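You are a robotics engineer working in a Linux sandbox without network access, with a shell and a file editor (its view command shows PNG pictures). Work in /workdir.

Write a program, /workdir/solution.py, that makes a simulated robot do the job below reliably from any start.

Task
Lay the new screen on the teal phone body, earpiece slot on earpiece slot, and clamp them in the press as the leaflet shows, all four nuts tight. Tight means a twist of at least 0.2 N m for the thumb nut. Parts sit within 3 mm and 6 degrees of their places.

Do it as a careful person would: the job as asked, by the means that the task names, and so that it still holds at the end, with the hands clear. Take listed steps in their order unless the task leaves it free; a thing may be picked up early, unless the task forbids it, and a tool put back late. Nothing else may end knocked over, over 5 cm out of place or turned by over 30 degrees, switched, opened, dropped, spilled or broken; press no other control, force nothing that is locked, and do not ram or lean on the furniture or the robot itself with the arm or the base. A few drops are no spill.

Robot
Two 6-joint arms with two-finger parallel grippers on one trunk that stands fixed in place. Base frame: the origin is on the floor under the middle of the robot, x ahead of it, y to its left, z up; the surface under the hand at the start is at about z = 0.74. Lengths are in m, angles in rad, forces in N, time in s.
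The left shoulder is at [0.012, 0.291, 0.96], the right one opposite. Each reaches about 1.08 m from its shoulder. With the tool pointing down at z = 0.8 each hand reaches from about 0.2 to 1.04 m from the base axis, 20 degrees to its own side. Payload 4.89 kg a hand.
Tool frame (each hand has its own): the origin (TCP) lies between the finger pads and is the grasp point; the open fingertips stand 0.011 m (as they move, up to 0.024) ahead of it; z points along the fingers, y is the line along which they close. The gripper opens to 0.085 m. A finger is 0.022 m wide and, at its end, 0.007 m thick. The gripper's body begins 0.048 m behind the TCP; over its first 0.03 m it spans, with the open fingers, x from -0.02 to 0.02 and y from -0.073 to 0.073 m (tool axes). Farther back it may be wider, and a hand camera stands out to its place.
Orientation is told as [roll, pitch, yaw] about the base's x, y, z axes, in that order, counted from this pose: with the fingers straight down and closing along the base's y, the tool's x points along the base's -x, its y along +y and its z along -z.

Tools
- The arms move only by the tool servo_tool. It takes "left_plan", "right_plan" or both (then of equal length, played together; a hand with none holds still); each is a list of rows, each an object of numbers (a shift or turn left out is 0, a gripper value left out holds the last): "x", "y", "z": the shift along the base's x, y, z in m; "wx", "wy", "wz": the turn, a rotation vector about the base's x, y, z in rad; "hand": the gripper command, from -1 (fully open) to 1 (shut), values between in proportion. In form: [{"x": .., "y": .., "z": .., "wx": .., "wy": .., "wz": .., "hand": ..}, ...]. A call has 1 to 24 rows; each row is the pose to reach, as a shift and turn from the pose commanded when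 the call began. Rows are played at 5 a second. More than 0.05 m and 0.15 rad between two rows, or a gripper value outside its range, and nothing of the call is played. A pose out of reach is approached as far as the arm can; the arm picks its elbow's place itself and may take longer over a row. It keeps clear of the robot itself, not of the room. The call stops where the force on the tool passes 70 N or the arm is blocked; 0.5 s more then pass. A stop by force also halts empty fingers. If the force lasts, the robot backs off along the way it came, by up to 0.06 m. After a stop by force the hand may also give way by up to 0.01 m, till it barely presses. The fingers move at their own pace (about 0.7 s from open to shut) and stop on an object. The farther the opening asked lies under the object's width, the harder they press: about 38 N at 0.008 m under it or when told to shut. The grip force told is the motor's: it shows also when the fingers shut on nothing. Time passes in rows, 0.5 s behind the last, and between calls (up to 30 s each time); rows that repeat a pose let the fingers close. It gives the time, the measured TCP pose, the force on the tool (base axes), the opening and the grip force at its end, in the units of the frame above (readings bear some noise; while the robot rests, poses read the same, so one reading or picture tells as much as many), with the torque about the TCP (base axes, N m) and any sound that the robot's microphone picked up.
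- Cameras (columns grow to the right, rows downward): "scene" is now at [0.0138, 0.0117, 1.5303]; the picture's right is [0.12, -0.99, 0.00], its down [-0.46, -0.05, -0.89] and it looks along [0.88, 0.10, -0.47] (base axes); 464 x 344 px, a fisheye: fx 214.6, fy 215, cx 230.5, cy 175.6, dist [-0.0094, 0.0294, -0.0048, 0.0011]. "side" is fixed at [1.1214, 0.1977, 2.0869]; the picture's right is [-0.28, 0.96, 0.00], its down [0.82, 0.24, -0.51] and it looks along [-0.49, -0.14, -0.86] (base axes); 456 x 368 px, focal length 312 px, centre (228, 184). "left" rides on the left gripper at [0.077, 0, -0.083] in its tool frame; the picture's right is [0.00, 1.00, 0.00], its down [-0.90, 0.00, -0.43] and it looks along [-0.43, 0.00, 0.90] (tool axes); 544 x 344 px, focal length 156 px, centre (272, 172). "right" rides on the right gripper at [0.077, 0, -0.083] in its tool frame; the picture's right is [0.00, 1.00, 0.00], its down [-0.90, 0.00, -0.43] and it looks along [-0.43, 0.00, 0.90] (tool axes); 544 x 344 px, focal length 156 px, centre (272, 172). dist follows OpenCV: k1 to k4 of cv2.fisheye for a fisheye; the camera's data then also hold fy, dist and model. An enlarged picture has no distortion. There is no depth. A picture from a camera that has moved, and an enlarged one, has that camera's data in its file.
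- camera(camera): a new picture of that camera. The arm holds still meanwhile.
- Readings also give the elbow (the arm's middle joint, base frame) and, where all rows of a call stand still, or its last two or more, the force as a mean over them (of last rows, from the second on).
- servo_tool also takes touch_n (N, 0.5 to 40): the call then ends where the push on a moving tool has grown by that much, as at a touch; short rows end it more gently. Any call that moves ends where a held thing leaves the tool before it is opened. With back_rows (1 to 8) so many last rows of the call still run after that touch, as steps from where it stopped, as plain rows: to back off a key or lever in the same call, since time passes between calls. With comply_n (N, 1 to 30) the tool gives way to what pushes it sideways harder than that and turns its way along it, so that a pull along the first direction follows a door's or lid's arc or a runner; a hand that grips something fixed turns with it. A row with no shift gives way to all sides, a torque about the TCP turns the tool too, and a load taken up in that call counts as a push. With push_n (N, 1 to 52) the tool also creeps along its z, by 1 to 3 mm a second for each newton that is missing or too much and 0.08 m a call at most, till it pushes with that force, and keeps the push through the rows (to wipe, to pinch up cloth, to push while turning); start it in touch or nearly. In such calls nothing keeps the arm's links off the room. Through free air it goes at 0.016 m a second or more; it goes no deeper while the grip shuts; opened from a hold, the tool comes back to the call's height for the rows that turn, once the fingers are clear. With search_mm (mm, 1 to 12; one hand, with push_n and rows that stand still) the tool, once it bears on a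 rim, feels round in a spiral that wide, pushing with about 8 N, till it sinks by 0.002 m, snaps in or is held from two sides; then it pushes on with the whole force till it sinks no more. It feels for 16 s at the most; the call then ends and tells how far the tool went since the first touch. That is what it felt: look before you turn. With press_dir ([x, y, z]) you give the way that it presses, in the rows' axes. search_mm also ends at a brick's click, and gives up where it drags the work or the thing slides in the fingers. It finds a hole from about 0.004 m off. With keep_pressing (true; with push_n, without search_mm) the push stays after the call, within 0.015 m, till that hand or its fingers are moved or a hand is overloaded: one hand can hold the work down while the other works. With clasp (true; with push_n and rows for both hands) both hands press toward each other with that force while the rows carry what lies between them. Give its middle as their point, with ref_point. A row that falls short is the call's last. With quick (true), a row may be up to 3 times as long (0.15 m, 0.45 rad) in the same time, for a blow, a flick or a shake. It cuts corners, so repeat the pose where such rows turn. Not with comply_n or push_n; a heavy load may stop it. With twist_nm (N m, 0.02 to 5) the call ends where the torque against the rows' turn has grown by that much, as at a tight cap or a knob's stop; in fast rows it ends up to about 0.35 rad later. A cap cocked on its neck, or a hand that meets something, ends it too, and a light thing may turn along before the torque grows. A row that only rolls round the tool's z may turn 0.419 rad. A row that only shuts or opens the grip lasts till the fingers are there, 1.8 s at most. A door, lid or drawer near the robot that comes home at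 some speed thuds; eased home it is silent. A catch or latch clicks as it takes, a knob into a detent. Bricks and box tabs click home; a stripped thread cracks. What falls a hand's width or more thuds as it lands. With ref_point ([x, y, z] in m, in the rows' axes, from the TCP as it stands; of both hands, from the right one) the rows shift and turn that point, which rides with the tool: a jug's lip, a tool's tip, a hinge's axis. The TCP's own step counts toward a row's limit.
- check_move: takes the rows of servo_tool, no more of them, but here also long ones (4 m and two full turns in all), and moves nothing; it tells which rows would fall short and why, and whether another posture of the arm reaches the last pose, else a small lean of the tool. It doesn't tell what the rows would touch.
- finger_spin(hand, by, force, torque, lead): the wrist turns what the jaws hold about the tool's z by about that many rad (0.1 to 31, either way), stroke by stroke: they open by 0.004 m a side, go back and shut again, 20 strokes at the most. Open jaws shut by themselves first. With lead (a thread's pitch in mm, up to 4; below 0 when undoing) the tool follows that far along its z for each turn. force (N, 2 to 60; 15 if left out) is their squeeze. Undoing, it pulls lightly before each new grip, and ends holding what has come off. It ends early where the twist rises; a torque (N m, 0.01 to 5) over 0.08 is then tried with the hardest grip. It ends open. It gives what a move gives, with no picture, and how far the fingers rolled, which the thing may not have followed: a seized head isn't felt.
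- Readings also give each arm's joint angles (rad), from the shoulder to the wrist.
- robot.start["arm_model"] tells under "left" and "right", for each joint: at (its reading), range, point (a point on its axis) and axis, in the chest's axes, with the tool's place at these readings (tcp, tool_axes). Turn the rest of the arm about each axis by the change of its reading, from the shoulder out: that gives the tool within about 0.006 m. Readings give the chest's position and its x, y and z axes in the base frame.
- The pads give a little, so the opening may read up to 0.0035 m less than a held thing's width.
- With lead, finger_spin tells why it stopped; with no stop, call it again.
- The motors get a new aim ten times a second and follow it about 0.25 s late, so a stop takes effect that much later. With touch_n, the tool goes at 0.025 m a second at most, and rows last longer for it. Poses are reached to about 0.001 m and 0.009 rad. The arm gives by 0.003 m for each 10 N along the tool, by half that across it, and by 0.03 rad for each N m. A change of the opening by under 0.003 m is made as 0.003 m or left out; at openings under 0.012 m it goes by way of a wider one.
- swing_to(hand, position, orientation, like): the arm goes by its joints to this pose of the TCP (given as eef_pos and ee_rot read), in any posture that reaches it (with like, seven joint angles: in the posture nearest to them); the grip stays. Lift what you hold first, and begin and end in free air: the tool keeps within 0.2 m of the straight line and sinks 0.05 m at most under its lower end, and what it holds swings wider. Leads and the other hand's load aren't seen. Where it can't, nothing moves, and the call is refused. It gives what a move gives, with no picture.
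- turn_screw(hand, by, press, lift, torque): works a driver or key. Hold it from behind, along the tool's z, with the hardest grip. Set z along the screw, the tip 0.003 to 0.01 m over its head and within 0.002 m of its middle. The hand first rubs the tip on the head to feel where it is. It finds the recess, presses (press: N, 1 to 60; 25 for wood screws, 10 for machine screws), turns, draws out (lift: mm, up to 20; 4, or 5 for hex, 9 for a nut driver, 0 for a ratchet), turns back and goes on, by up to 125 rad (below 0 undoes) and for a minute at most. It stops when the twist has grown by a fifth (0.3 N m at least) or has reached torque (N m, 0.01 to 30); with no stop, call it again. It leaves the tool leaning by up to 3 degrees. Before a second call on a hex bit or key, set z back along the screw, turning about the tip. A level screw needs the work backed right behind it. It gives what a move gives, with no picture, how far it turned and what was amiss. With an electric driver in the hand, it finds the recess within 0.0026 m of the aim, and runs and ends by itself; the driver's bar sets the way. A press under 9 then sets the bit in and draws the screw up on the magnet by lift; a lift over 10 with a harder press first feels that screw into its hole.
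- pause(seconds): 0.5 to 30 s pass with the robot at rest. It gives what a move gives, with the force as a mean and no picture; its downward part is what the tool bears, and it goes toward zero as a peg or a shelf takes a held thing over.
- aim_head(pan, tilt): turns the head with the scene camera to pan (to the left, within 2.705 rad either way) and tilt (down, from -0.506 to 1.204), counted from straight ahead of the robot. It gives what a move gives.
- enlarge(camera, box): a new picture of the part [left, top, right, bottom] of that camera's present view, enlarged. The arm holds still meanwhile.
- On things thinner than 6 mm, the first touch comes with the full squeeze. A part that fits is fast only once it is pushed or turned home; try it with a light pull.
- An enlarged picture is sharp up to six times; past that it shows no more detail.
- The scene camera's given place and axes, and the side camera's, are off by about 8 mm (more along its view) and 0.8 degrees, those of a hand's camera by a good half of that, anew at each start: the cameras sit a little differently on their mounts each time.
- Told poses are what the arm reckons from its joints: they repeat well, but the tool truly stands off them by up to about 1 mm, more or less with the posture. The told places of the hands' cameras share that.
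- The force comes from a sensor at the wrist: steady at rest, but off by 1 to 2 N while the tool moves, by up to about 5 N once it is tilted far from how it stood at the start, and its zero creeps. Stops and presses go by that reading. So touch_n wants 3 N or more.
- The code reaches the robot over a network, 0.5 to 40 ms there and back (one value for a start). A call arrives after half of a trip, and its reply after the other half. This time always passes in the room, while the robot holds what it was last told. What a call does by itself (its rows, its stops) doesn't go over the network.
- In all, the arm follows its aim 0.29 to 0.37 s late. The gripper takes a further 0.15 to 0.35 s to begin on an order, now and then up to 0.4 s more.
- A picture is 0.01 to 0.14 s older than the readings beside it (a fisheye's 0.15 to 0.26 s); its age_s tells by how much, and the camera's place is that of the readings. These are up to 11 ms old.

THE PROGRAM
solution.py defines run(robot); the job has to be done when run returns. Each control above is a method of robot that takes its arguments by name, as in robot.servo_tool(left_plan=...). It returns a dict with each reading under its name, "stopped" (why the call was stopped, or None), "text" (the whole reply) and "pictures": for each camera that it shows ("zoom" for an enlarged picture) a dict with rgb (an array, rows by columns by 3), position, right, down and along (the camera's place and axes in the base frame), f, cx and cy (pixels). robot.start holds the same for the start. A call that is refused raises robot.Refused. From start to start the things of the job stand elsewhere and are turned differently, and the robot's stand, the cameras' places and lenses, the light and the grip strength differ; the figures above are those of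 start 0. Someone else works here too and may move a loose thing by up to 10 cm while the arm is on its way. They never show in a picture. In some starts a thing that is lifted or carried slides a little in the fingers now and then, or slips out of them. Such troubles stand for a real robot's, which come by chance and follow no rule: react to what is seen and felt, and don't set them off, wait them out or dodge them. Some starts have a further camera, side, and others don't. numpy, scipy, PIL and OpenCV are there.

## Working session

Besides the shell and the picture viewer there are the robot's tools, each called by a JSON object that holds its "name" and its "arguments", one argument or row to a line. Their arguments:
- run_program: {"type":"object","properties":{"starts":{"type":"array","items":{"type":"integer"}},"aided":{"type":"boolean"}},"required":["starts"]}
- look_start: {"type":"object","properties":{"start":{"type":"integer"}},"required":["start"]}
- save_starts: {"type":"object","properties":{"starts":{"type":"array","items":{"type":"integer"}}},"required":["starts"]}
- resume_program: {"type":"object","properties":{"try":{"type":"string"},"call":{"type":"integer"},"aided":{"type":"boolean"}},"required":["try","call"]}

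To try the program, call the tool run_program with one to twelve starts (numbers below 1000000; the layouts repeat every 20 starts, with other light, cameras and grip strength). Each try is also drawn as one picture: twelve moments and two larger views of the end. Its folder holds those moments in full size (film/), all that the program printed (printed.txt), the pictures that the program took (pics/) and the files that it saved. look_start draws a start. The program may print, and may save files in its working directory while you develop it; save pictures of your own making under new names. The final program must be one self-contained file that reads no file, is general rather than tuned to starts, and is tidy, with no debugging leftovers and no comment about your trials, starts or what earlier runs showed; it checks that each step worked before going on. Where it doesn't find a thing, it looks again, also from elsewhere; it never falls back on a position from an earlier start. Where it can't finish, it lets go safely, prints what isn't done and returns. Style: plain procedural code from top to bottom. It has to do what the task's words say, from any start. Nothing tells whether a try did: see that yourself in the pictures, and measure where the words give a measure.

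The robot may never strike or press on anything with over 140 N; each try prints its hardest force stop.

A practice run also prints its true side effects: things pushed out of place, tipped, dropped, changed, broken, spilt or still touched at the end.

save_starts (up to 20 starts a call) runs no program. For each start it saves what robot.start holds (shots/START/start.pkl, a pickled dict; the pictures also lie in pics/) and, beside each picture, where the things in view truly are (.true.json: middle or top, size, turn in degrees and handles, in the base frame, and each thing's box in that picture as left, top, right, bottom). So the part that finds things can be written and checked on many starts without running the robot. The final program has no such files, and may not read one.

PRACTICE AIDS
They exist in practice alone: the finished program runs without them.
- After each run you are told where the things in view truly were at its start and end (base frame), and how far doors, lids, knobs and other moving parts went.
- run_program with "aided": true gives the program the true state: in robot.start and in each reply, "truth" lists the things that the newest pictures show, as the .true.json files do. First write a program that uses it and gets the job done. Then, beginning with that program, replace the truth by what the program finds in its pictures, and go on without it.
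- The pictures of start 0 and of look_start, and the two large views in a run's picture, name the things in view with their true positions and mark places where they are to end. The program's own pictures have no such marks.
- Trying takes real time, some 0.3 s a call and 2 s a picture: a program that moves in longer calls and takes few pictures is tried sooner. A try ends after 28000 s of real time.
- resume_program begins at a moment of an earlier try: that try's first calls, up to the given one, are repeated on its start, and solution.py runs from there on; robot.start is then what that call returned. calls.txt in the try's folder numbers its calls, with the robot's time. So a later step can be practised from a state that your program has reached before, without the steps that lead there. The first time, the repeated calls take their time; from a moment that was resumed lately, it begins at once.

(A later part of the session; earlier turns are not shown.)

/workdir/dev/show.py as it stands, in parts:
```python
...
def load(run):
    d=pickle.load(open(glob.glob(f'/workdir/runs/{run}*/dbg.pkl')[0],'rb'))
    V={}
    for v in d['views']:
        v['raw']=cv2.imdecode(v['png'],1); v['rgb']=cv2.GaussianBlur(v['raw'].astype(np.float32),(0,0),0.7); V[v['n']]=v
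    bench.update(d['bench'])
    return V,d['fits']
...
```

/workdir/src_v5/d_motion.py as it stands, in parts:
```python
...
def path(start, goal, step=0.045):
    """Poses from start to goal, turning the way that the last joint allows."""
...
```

```bash
cd /workdir && sed -n 1330,1560p solution.py
```

```text
        if hand_room(swept, blocks) < min(0.003, hand_room(rim, blocks) - 0.001):
            continue
        best, lowest = None, np.inf
        for z, lean, turn in product(heights, LEANS, (0, 180, 90, 270)):
            opening = 0.0 if turn % 180 else min(0.9 * face, 0.04)
            behind = depth + 0.015 + min(top - place[2, 3], 0.023) * abs(np.tan(lean))
            hand = frame @ fingers_at(-behind, z, lean, np.radians(turn), opening)
            cost = 300 * z + 2 * abs(lean) + (opening == 0)
            cost += crowding(shift @ hand, opening, blocks) if cost < lowest else 0.0
            cost += crowding(hand, opening, blocks + [own]) if cost < lowest else 0.0
            if cost < lowest:
                best, lowest = (hand, opening, shift @ (thing["pose"] if thing["kind"] in BORE else place)), cost
        if best is not None and not failures(best[0]):
            yield best


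def plan_push(thing, further):
    """A push after which, with so many further ones, the fingers fit round a thing; or None."""
    place = thing["pose"]
    for hand, opening, end in pushes(thing):
        thing["pose"] = end
        plan = plan_push(thing, further - 1) if further else choose_grip(thing)
        thing["pose"] = place
        if plan is not None:
            return hand, opening, end
    return None


def push(thing):
    """Push a thing to where the fingers fit round it. False if there is no such push."""
    plan = plan_push(thing, 0) or plan_push(thing, 1) or plan_push(thing, 2)
    if plan is None:
        return False
    hand, opening, end = plan
    bench["failed"].append(hand)
    if travel(at_height(hand, travel_height()), opening) and lower(hand, overshoot=0.0) < 0.003:
        way = end[:3, 3] - thing["pose"][:3, 3]
        gap = 0.004 * way / np.linalg.norm(way)
        play(path(hand_now(), pose(way + gap) @ hand_now(), 0.005), touch_n=6)
        thing["pose"] = pose((hand_now()[:3, 3] - hand[:3, 3] - gap) * (1, 1, 0)) @ thing["pose"]
        move(pose(-2.5 * gap) @ hand_now())
    rise(travel_height())
    return True


def holding(kind):
    widths = SIZE[kind][1:] if kind in BORE else SIZE[kind][1:2]
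    return any(-0.006 < opening_now() - width < 0.003 for width in widths) and arm["reply"]["right_grasp_force"] > 4


def slide_slack(kind):
    return 0.005, 0.0005, 0.005, 0.0, 0.15, 0.0 if kind in BORE else 0.01


def fit_held(view, kind, place, slack):
    """Fit a part between the fingers, where it may have slid along or down their pads."""
    best = fit([view], kind, place, slack, 0.003)
    along = [(x, 0, 0) for x in (-0.004, 0.004, -0.008, 0.008, -0.014, 0.014)]
    for shift in [(0, 0, -0.006)] * (slack[2] > 0) + along:
        if best[1] < 0.9:
            tried = fit([view], kind, place @ pose(shift), slack, 0.003)
            if tried[1] > best[1] + 0.07:
                best = tried
    return best


def pick(thing, grip, exactly):
    """Grip a thing and lift it. Returns how it is held, or None.

    That is its pose in the hand and, if it has to be known exactly, the pose that the
    camera alone gives for it.
    """
    kind, place = thing["kind"], thing["pose"]
    hand = place @ grip
    if not travel(at_height(backed(hand, 0.02), max(travel_height(), hand[2, 3] + 0.04)), opening_for(kind, grip)):
        return None
    gap = lower(hand, overshoot=0.002 * has_fallen(thing))
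    if gap > max(0.002, 0.001 - GRIP_HEIGHT[kind]):
        return None
    if not arm["reply"]["stopped"]:
        settle(hand, 0.0009)
    set_opening(width_in(kind, grip) - 0.008)
    if not holding(kind):
        return None
    arm["taken at"] = hand_now()
    held = {"pose": inverse(hand_now()) @ place}
    if exactly:
        place = flat_pose(*place[:3, 3], yaw_of(hand if kind in BORE else place))
        view = look_at(kind, place, 0.012)
        place, quality = fit_held(view, kind, place, level_slack(kind, 0.003))
        if quality < 0.45 or apart(place, thing["pose"]) > 0.007:
            return None
        seen, _ = fit([view], kind, place, slide_slack(kind), 0.002)
        held = {"pose": inverse(hand_now()) @ place, "seen": inverse(hand_now()) @ seen}
    rise(max(travel_height() + 0.005, hand[2, 3] + 0.05))
    return held


def follow_slide(kind, held):
    """Look at the held part, and update how it is held if it has slid in the fingers."""
    before = hand_now() @ held["seen"]
    view = look_at(kind, before, 0.014)
    now, quality = fit_held(view, kind, before, slide_slack(kind))
    points = outline(kind, before, true_camera(view)[:3, 3])[0]
    shift = np.linalg.norm(project(view, apply(now, points)) - project(view, apply(before, points)), axis=1)
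    shift = shift.mean() / view["f"] * np.linalg.norm(true_camera(view)[:3, 3] - now[:3, 3])
    if quality > 0.5 and shift > 0.0006:
        seen = inverse(hand_now()) @ now
        held.update(pose=seen @ inverse(held["seen"]) @ held["pose"], seen=seen)


def let_go(opening):
    """Open the fingers so far and take the hand up."""
    if opening_now() < opening - 0.003:
        set_opening(opening)
    arm["taken at"] = None
    rise(travel_height() + 0.005)


def carry(thing, held, goal):
    """Bring the held thing over a goal. If it is lost on the way, note where."""
    kind = thing["kind"]
    hover = at_height(goal, bench["table"] + STUD_TOP + 0.022) @ inverse(held["pose"])
    if holding(kind):
        travel(hover)
    if not holding(kind):
        thing["pose"] = at_height(footing(kind, hand_now() @ held["pose"]), bench["table"] + BOARD_HEIGHT)
    return holding(kind) and apart(hand_now(), hover) < 0.01


def set_aside(thing, held, goal):
    """Set the held thing down at a goal or, if the way is blocked, where it was taken from."""
    for place in (goal, thing["pose"]):
        if holding(thing["kind"]) and carry(thing, held, place):
            lower(place @ inverse(held["pose"]))
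            thing["pose"] = place
            return


def tip_over(thing):
    """Take a bar that stands on its edge to an empty rest, and tip it over there with one finger."""
    plan = plan_grip(thing, [rest @ pose((0, -0.009, 0)) for rest in free_rests(thing)], False)
    held = plan and pick(thing, plan[0], False)
    if held:
        set_aside(thing, held, plan[1])
    if holding(thing["kind"]):
        set_opening(0.06)
        play(path(hand_now(), pose(0.038 * thing["pose"][:3, 1]) @ hand_now(), 0.005), touch_n=6)
        thing["pose"] = thing["pose"] @ pose((0, 0.013, 0))
    let_go(opening_for(thing["kind"]))
    thing["kind"] = "bar"


def sink(kind, hand):
    """Lower the held part into the press, to this pose of the hand. True if it got there.

    The pins' cones guide a layer in. A part with a bore feels round for its stud;
    fingers that have followed a sleeve down come back above the layers before they open.
    """
    if kind in LAYERS and kind != "screen":
        gap = lower(hand, overshoot=0.0, force=20, comply_n=1.5)
    else:
        gap = lower(hand, overshoot=0.003 if kind in ("bar", "nut") else 0.0)
    enough = 0.0012 if kind == "nut" else 0.002
    if gap > enough - 0.0005 and kind not in LAYERS and holding(kind):
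        call("servo_tool", right_plan=[{"z": 0.0}] * 3, push_n=6, search_mm=3)
        gap = hand_now()[2, 3] - hand[2, 3]
        if kind == "sleeve":
            rise(hand[2, 3])
    return gap < enough


def put(thing, held, seat):
    """Bring the held thing down into its seat on the base, a nut onto the tip of its stud.

    Returns whether it is there and still held. If it won't go in, it is put back.
    """
    kind = thing["kind"]
    for _ in range(5):
        if not carry(thing, held, bench["base"] @ seat):
            break
        follow_slide(kind, held)
        if not follow_base([(kind, hand_now() @ held["pose"])]):
            refind_base()
            continue
        goal = bench["base"] @ seat
        settle(at_height(goal, bench["table"] + STUD_TOP + 0.005) @ inverse(held["pose"]), 0.0005)
        if kind in LAYERS:
            goal = raised(goal, -GRIP_HEIGHT[kind])
        if kind == "nut":
            goal = at_height(goal, bench["table"] + STUD_TOP - 0.002)
        hand = goal @ inverse(held["pose"])
        if kind == "sleeve":
            hand = at_height(hand, bench["table"] + STACK_TOP + fingertip(0.016) + 0.0015)
        arrived = sink(kind, hand)
        if holding(kind) and kind in LAYERS:
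            follow_slide(kind, held)
            off = inverse(goal) @ hand_now() @ held["pose"]
            arrived &= np.linalg.norm(off[:2, 3]) < 0.005 and off[2, 3] < 0.003 and tilt_of(off) < 0.05
        if arrived or not holding(kind):
            thing["pose"] = bench["base"] @ seat
            return holding(kind)
    set_aside(thing, held, thing["pose"])
    return False


# ------------------------------------------------------------------ the nuts

def around_nut(x, y, yaw):
    """The hand round a nut on its stud, with the fingertips just over the bar."""
    return flat_pose(x, y, bench["table"] + SEATS["nut"][0][2] + 0.0035 + fingertip(0.025), yaw)


def turn_hand(by):
    move(hand_now() @ flat_pose(0, 0, 0, -by))


def tighten():
    """Give the nut between the fingers a last turn. Returns the greatest twist felt.

    The fingers first slip lightly round the knurl to where it is narrowest. A hard
    grip just past that place holds best, and can't cam the nut backward.
    """
    x, y = hand_now()[:2, 3]
    move(around_nut(x, y, arm_heading(hand_now()) + 0.6))
    zero = call("pause", seconds=1.0)["right_ft_torque"][2]
    set_opening(SIZE["nut"][1] - 0.005)
    widths = []
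    for _ in range(10):
        turn_hand(0.08)
        widths.append((opening_now(), yaw_of(hand_now())))
```

```bash
cd /workdir && python3 - <<'P'
from PIL import Image, ImageDraw
ns=[92,97,99,100,103,105,110,113,114,119,124,126]
ims=[Image.open(f'runs/036_start409/pics/{n:03d}_zoom.png').convert('RGB') for n in ns]
W=max(i.width for i in ims);H=max(i.height for i in ims)
print([i.size for i in ims])
m=Image.new('RGB',(W*3,H*4))
for k,(n,i) in enumerate(zip(ns,ims)):
    ImageDraw.Draw(i).text((4,4),str(n),fill=(255,255,0)); m.paste(i,(k%3*W,k//3*H))
m.save('m1.png');print(m.size)
P
cat runs/036_start409/pics/103_zoom.json
```

```text
[(544, 344), (544, 344), (544, 344), (544, 344), (544, 344), (544, 344), (544, 344), (544, 344), (544, 344), (544, 344), (544, 344), (544, 344)]
(1632, 1376)
{"position": [0.7403, -0.0052, 0.9628], "right": [0.0001, 1.0, 0.0023], "down": [0.9025, -0.0011, 0.4308], "along": [0.4308, 0.0019, -0.9025], "f": 328.4, "cx": 197.4, "cy": 278.1, "age_s": 0.041}
```

View /workdir/m1.png

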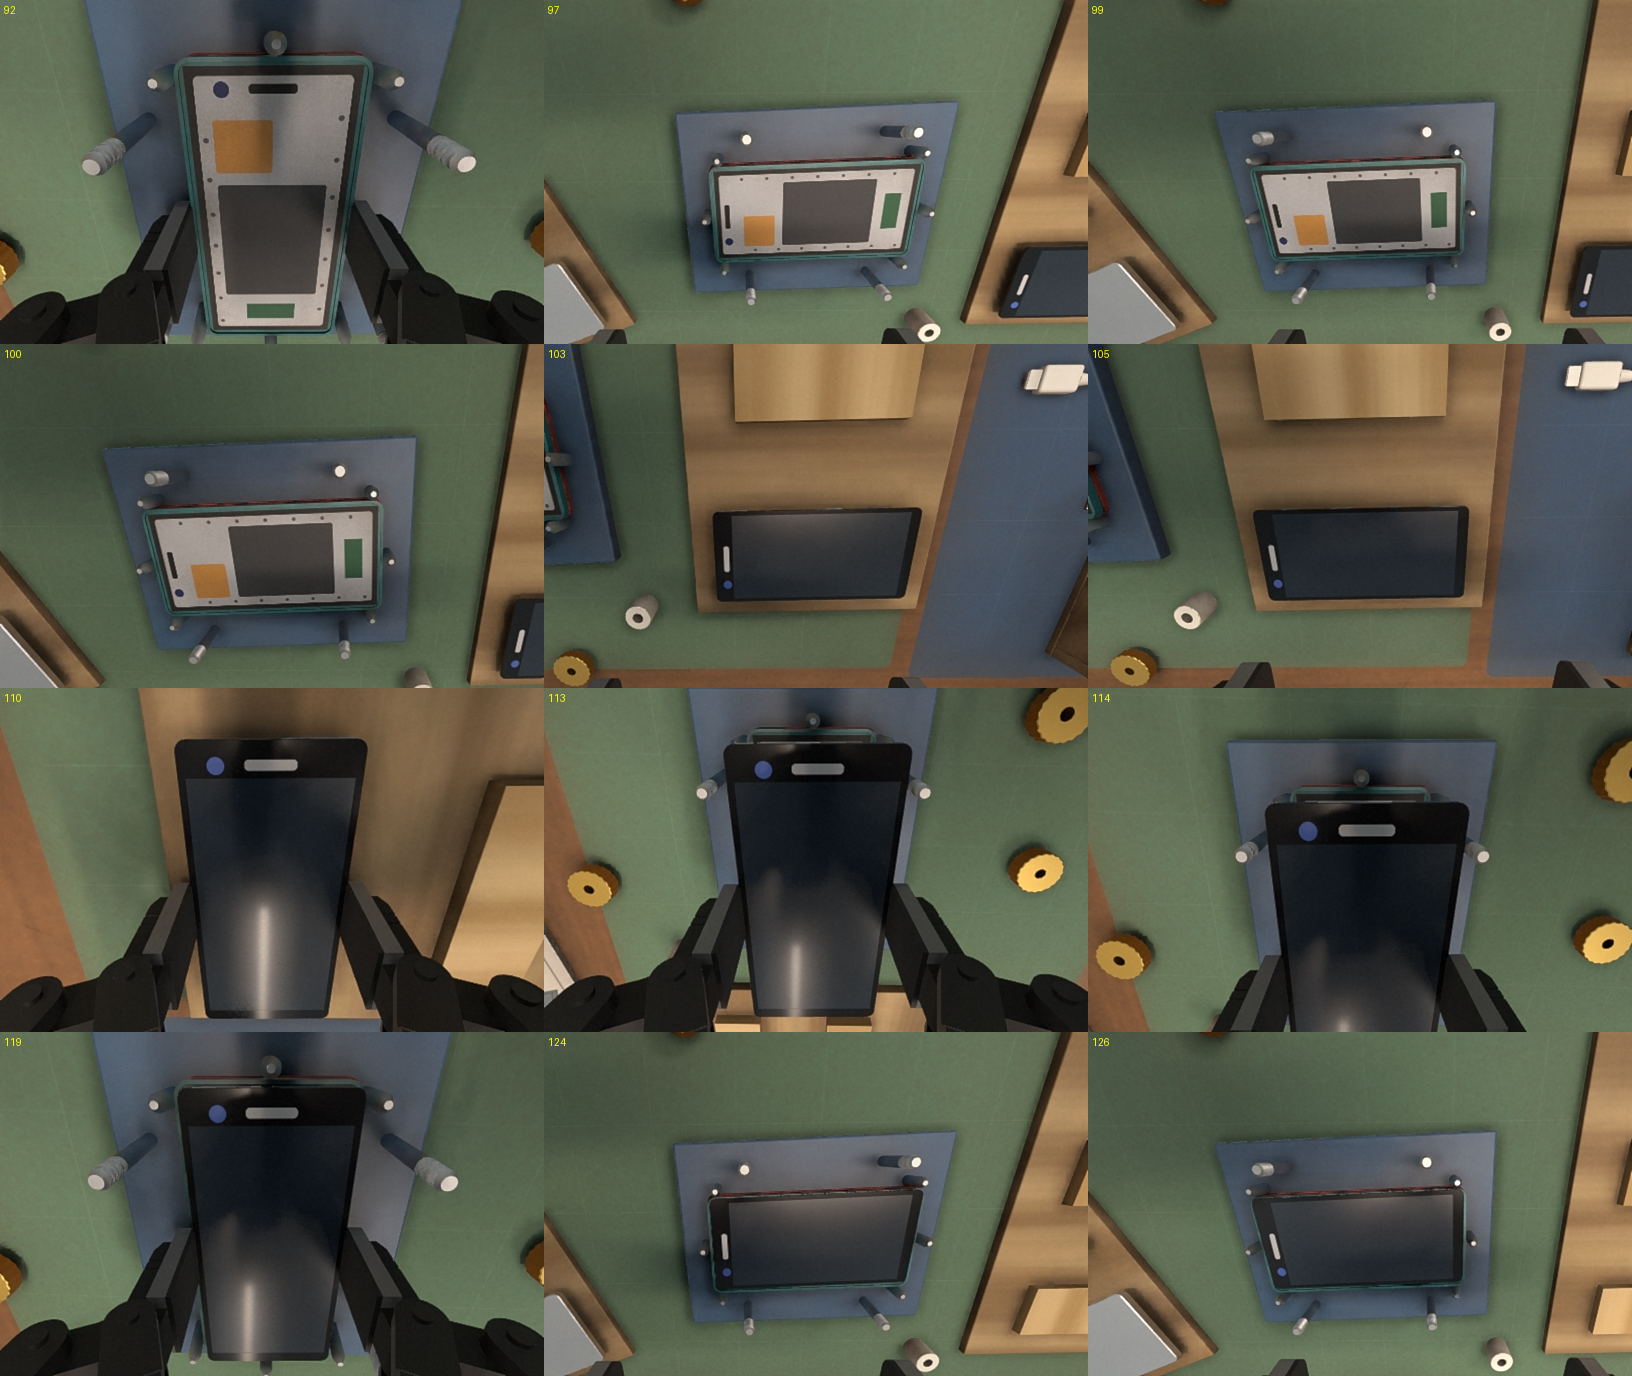

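```bash
cd /workdir && python3 - <<'P'
import json,glob,os,numpy as np
for d in sorted(glob.glob('runs/036_start*')):
    out=[]
    for j in sorted(glob.glob(d+'/pics/*_zoom.json')):
        c=json.load(open(j)); n=int(os.path.basename(j)[:3]); p=c['position']
        out.append((n,p))
    names=[l.split()[-1] for l in open(d+'/calls.txt') if l.strip()]
    z=np.array([p[2] for n,p in out])
    s=''.join('L' if p[2]<0.885 else 'm' if p[2]<0.94 else '.' for n,p in out)
    print(d[-3:],len(names),'spins',names.count('finger_spin'),'pauses',names.count('pause'),'pics',len(out))
    print('   ',s)
P
python3 - <<'P'
from PIL import Image
a=Image.open('/workdir/runs/036_start409/pics/100_zoom.png').crop((120,130,420,300)).resize((1200,680),Image.LANCZOS)
b=Image.open('/workdir/runs/036_start409/pics/127_zoom.png').crop((120,130,420,300)).resize((1200,680),Image.LANCZOS)
m=Image.new('RGB',(1200,1360));m.paste(a,(0,0));m.paste(b,(0,680));m.save('/workdir/m1.png')
P
```

```text
400 552 spins 24 pauses 4 pics 154
    .m.m.m.m.......LmmL.....LmmL.......LmmL.....LmmL.....LmmL..............Lmm.....Lmm.....Lmm.....Lmm........Lmm.....Lmm.....Lmm.......Lmm.....Lmm.....Lmm...
401 535 spins 24 pauses 4 pics 143
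    .m.m.m.m.......LmmL.....LmmL.....LmmL.....LmmL.....LmmL.....Lmm.....Lmm.....Lmm.....Lmm........Lmm.......Lmm.....Lmm.....Lmm.....Lmm.....Lmm...
402 514 spins 24 pauses 4 pics 141
    .m.m.m.m.......LmmL.....LmmL.....LmmL.....LmmL.....LmmL.....Lmm.....Lmm.....Lmm.....Lmm........Lmm.....Lmm.....Lmm.....Lmm.....Lmm.....Lmm...
403 561 spins 24 pauses 4 pics 153
    .m.m.m.m.......LmmL.....Lmm.....LmmL.....LmmL.....LmmL.....LmmL.....Lmm.....Lmm.....Lmm.....Lmm........Lmm.........Lmm.....Lmm.....Lmm.....Lmm.....Lmm...
404 524 spins 24 pauses 4 pics 145
    .m.m.m.m.......LmmL.....LmmL.......LmmL.....LmmL.....LmmL.....Lmm.....Lmm.....Lmm.....Lmm........Lmm.....Lmm.....Lmm.....Lmm.....Lmm.......Lmm...
405 532 spins 24 pauses 4 pics 145
    .m.m.m.m.......LmmL.....LmmL.....LmmL.....LmmL.....LmmL.....Lmm.....Lmm.....Lmmmm.....Lmm........Lmm.......Lmm.....Lmm.....Lmm.....Lmm.....Lmm...
406 533 spins 24 pauses 4 pics 141
    .m.m.m.m.......LmmL.....LmmL.....LmmL.....LmmL.....LmmL.....Lmm.....Lmm.....Lmm.....Lmm........Lmm.....Lmm.....Lmm.....Lmm.....Lmm.....Lmm...
407 535 spins 24 pauses 4 pics 150
    .m.m.m.m.......LmmL.....LmmL.....LmmL.....LmmL.....LmmL.....Lmm.....Lmm.....Lmm.....Lmm.................Lmm.....Lmm.....Lmm.....Lmm.....Lmm.....Lmm...
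408 565 spins 24 pauses 4 pics 164
    .m.m.m.m.......LmmL.....LmmL.....LmmL.....LmmL.....LmmL.....Lmm.....Lmm.....Lmm.....Lmm........Lmm.......Lmm.....Lmm.....Lmm.....Lmm..........................Lmm...
409 511 spins 24 pauses 4 pics 145
    .m.m.m.m.......LmmL.....LmmL.....LmmL.....LmmL.....LmmL.....Lmm.....Lmm.....Lmm..mm.....Lmm........Lmm.....Lmm.....Lmm.....Lmm.....Lmm.....Lmm...
410 571 spins 24 pauses 4 pics 154
    .m.m.m.m.......LmmL.....LmmL.....LmmL.....LmmL.....LmmL.......Lmm.....Lmm.....Lmm............Lmm........Lmm.......Lmm.....Lmm.....Lmm.....Lmm.......Lmm...
411 512 spins 24 pauses 4 pics 141
    .m.m.m.m.......LmmL.....LmmL.....LmmL.....LmmL.....LmmL.....Lmm.....Lmm.....Lmm.....Lmm........Lmm.....Lmm.....Lmm.....Lmm.....Lmm.....Lmm...
```

View /workdir/m1.png

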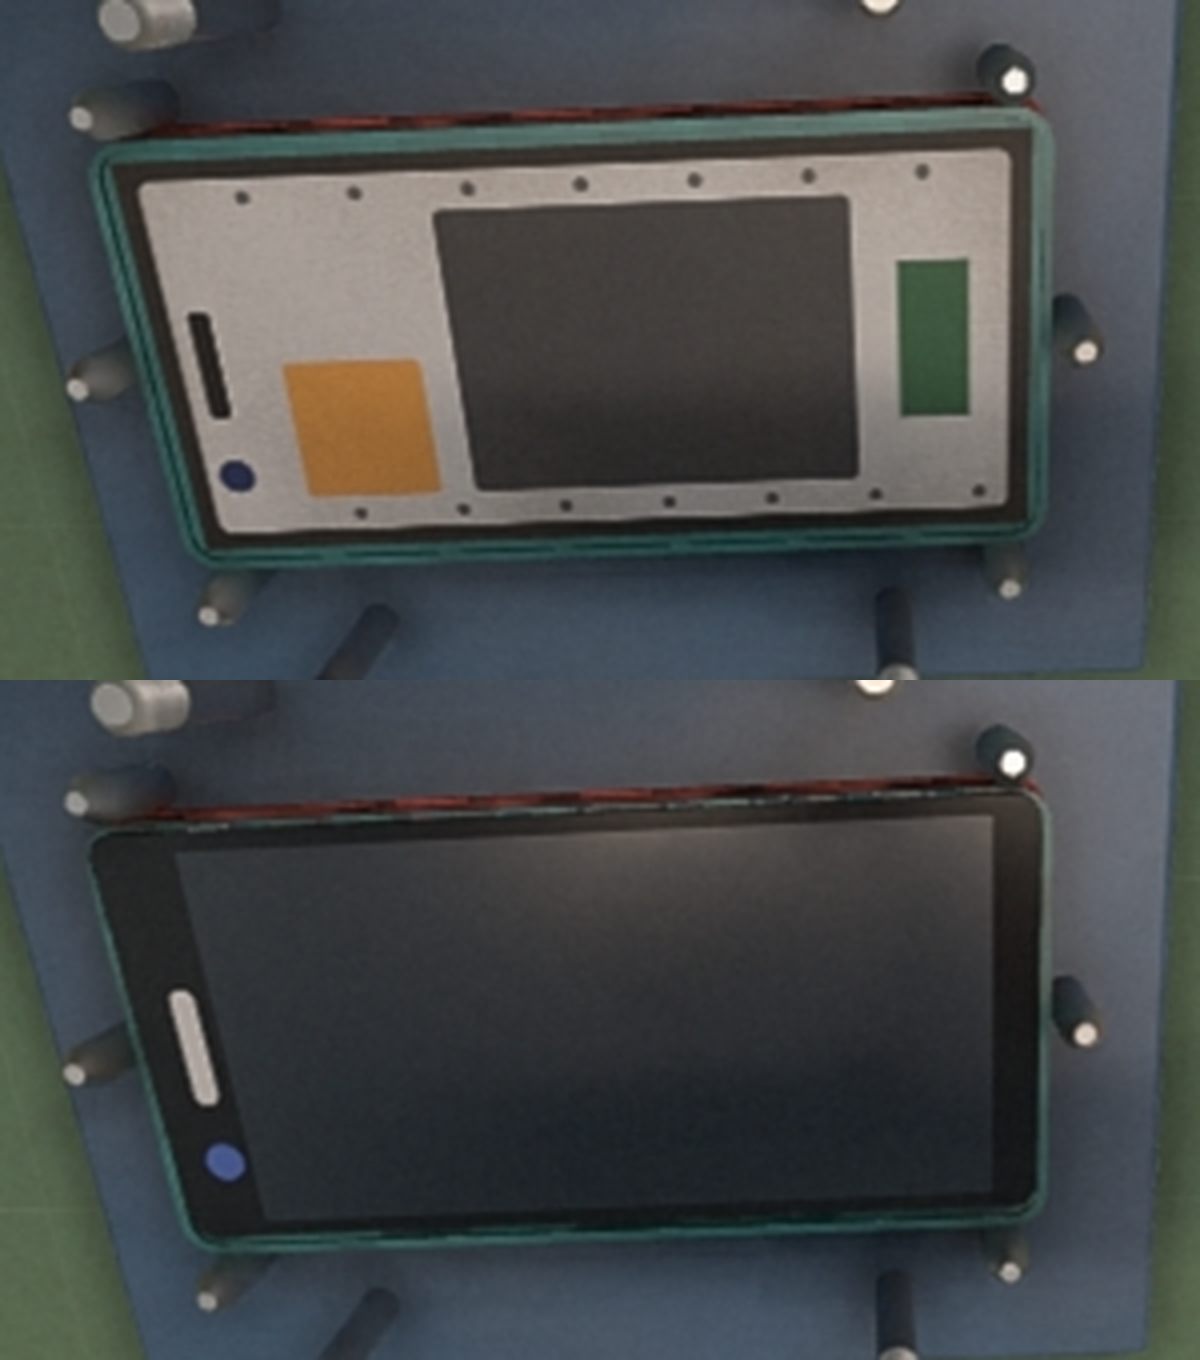

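```bash
cd /workdir && cat > dev/sheet.py <<'P'
import sys,glob,os
from PIL import Image, ImageDraw
ims=[]
out=sys.argv[1]
for a in sys.argv[2:]:
    run,idx=a.split(':')
    fs=sorted(glob.glob(f'/workdir/runs/036_start{run}/pics/*_zoom.png'))
    for part in idx.split(','):
        lo,hi=(list(map(int,part.split('-')))*2)[:2] if '-' not in part else map(int,part.split('-'))
        for k in range(lo,hi+1):
            i=Image.open(fs[k]).convert('RGB').resize((326,206))
            ImageDraw.Draw(i).text((4,4),f'{run} #{k} {os.path.basename(fs[k])[:3]}',fill=(255,255,0)); ims.append(i)
C=5;R=-(-len(ims)//C)
m=Image.new('RGB',(326*C,206*R))
for k,i in enumerate(ims): m.paste(i,(k%C*326,k//C*206))
m.save(out)
P
python3 dev/sheet.py m1.png 403:22-36 400:56-70
python3 dev/sheet.py m2.png 408:131-160
python3 dev/sheet.py m3.png 407:87-106 410:81-95
```

```text
(no output)
```

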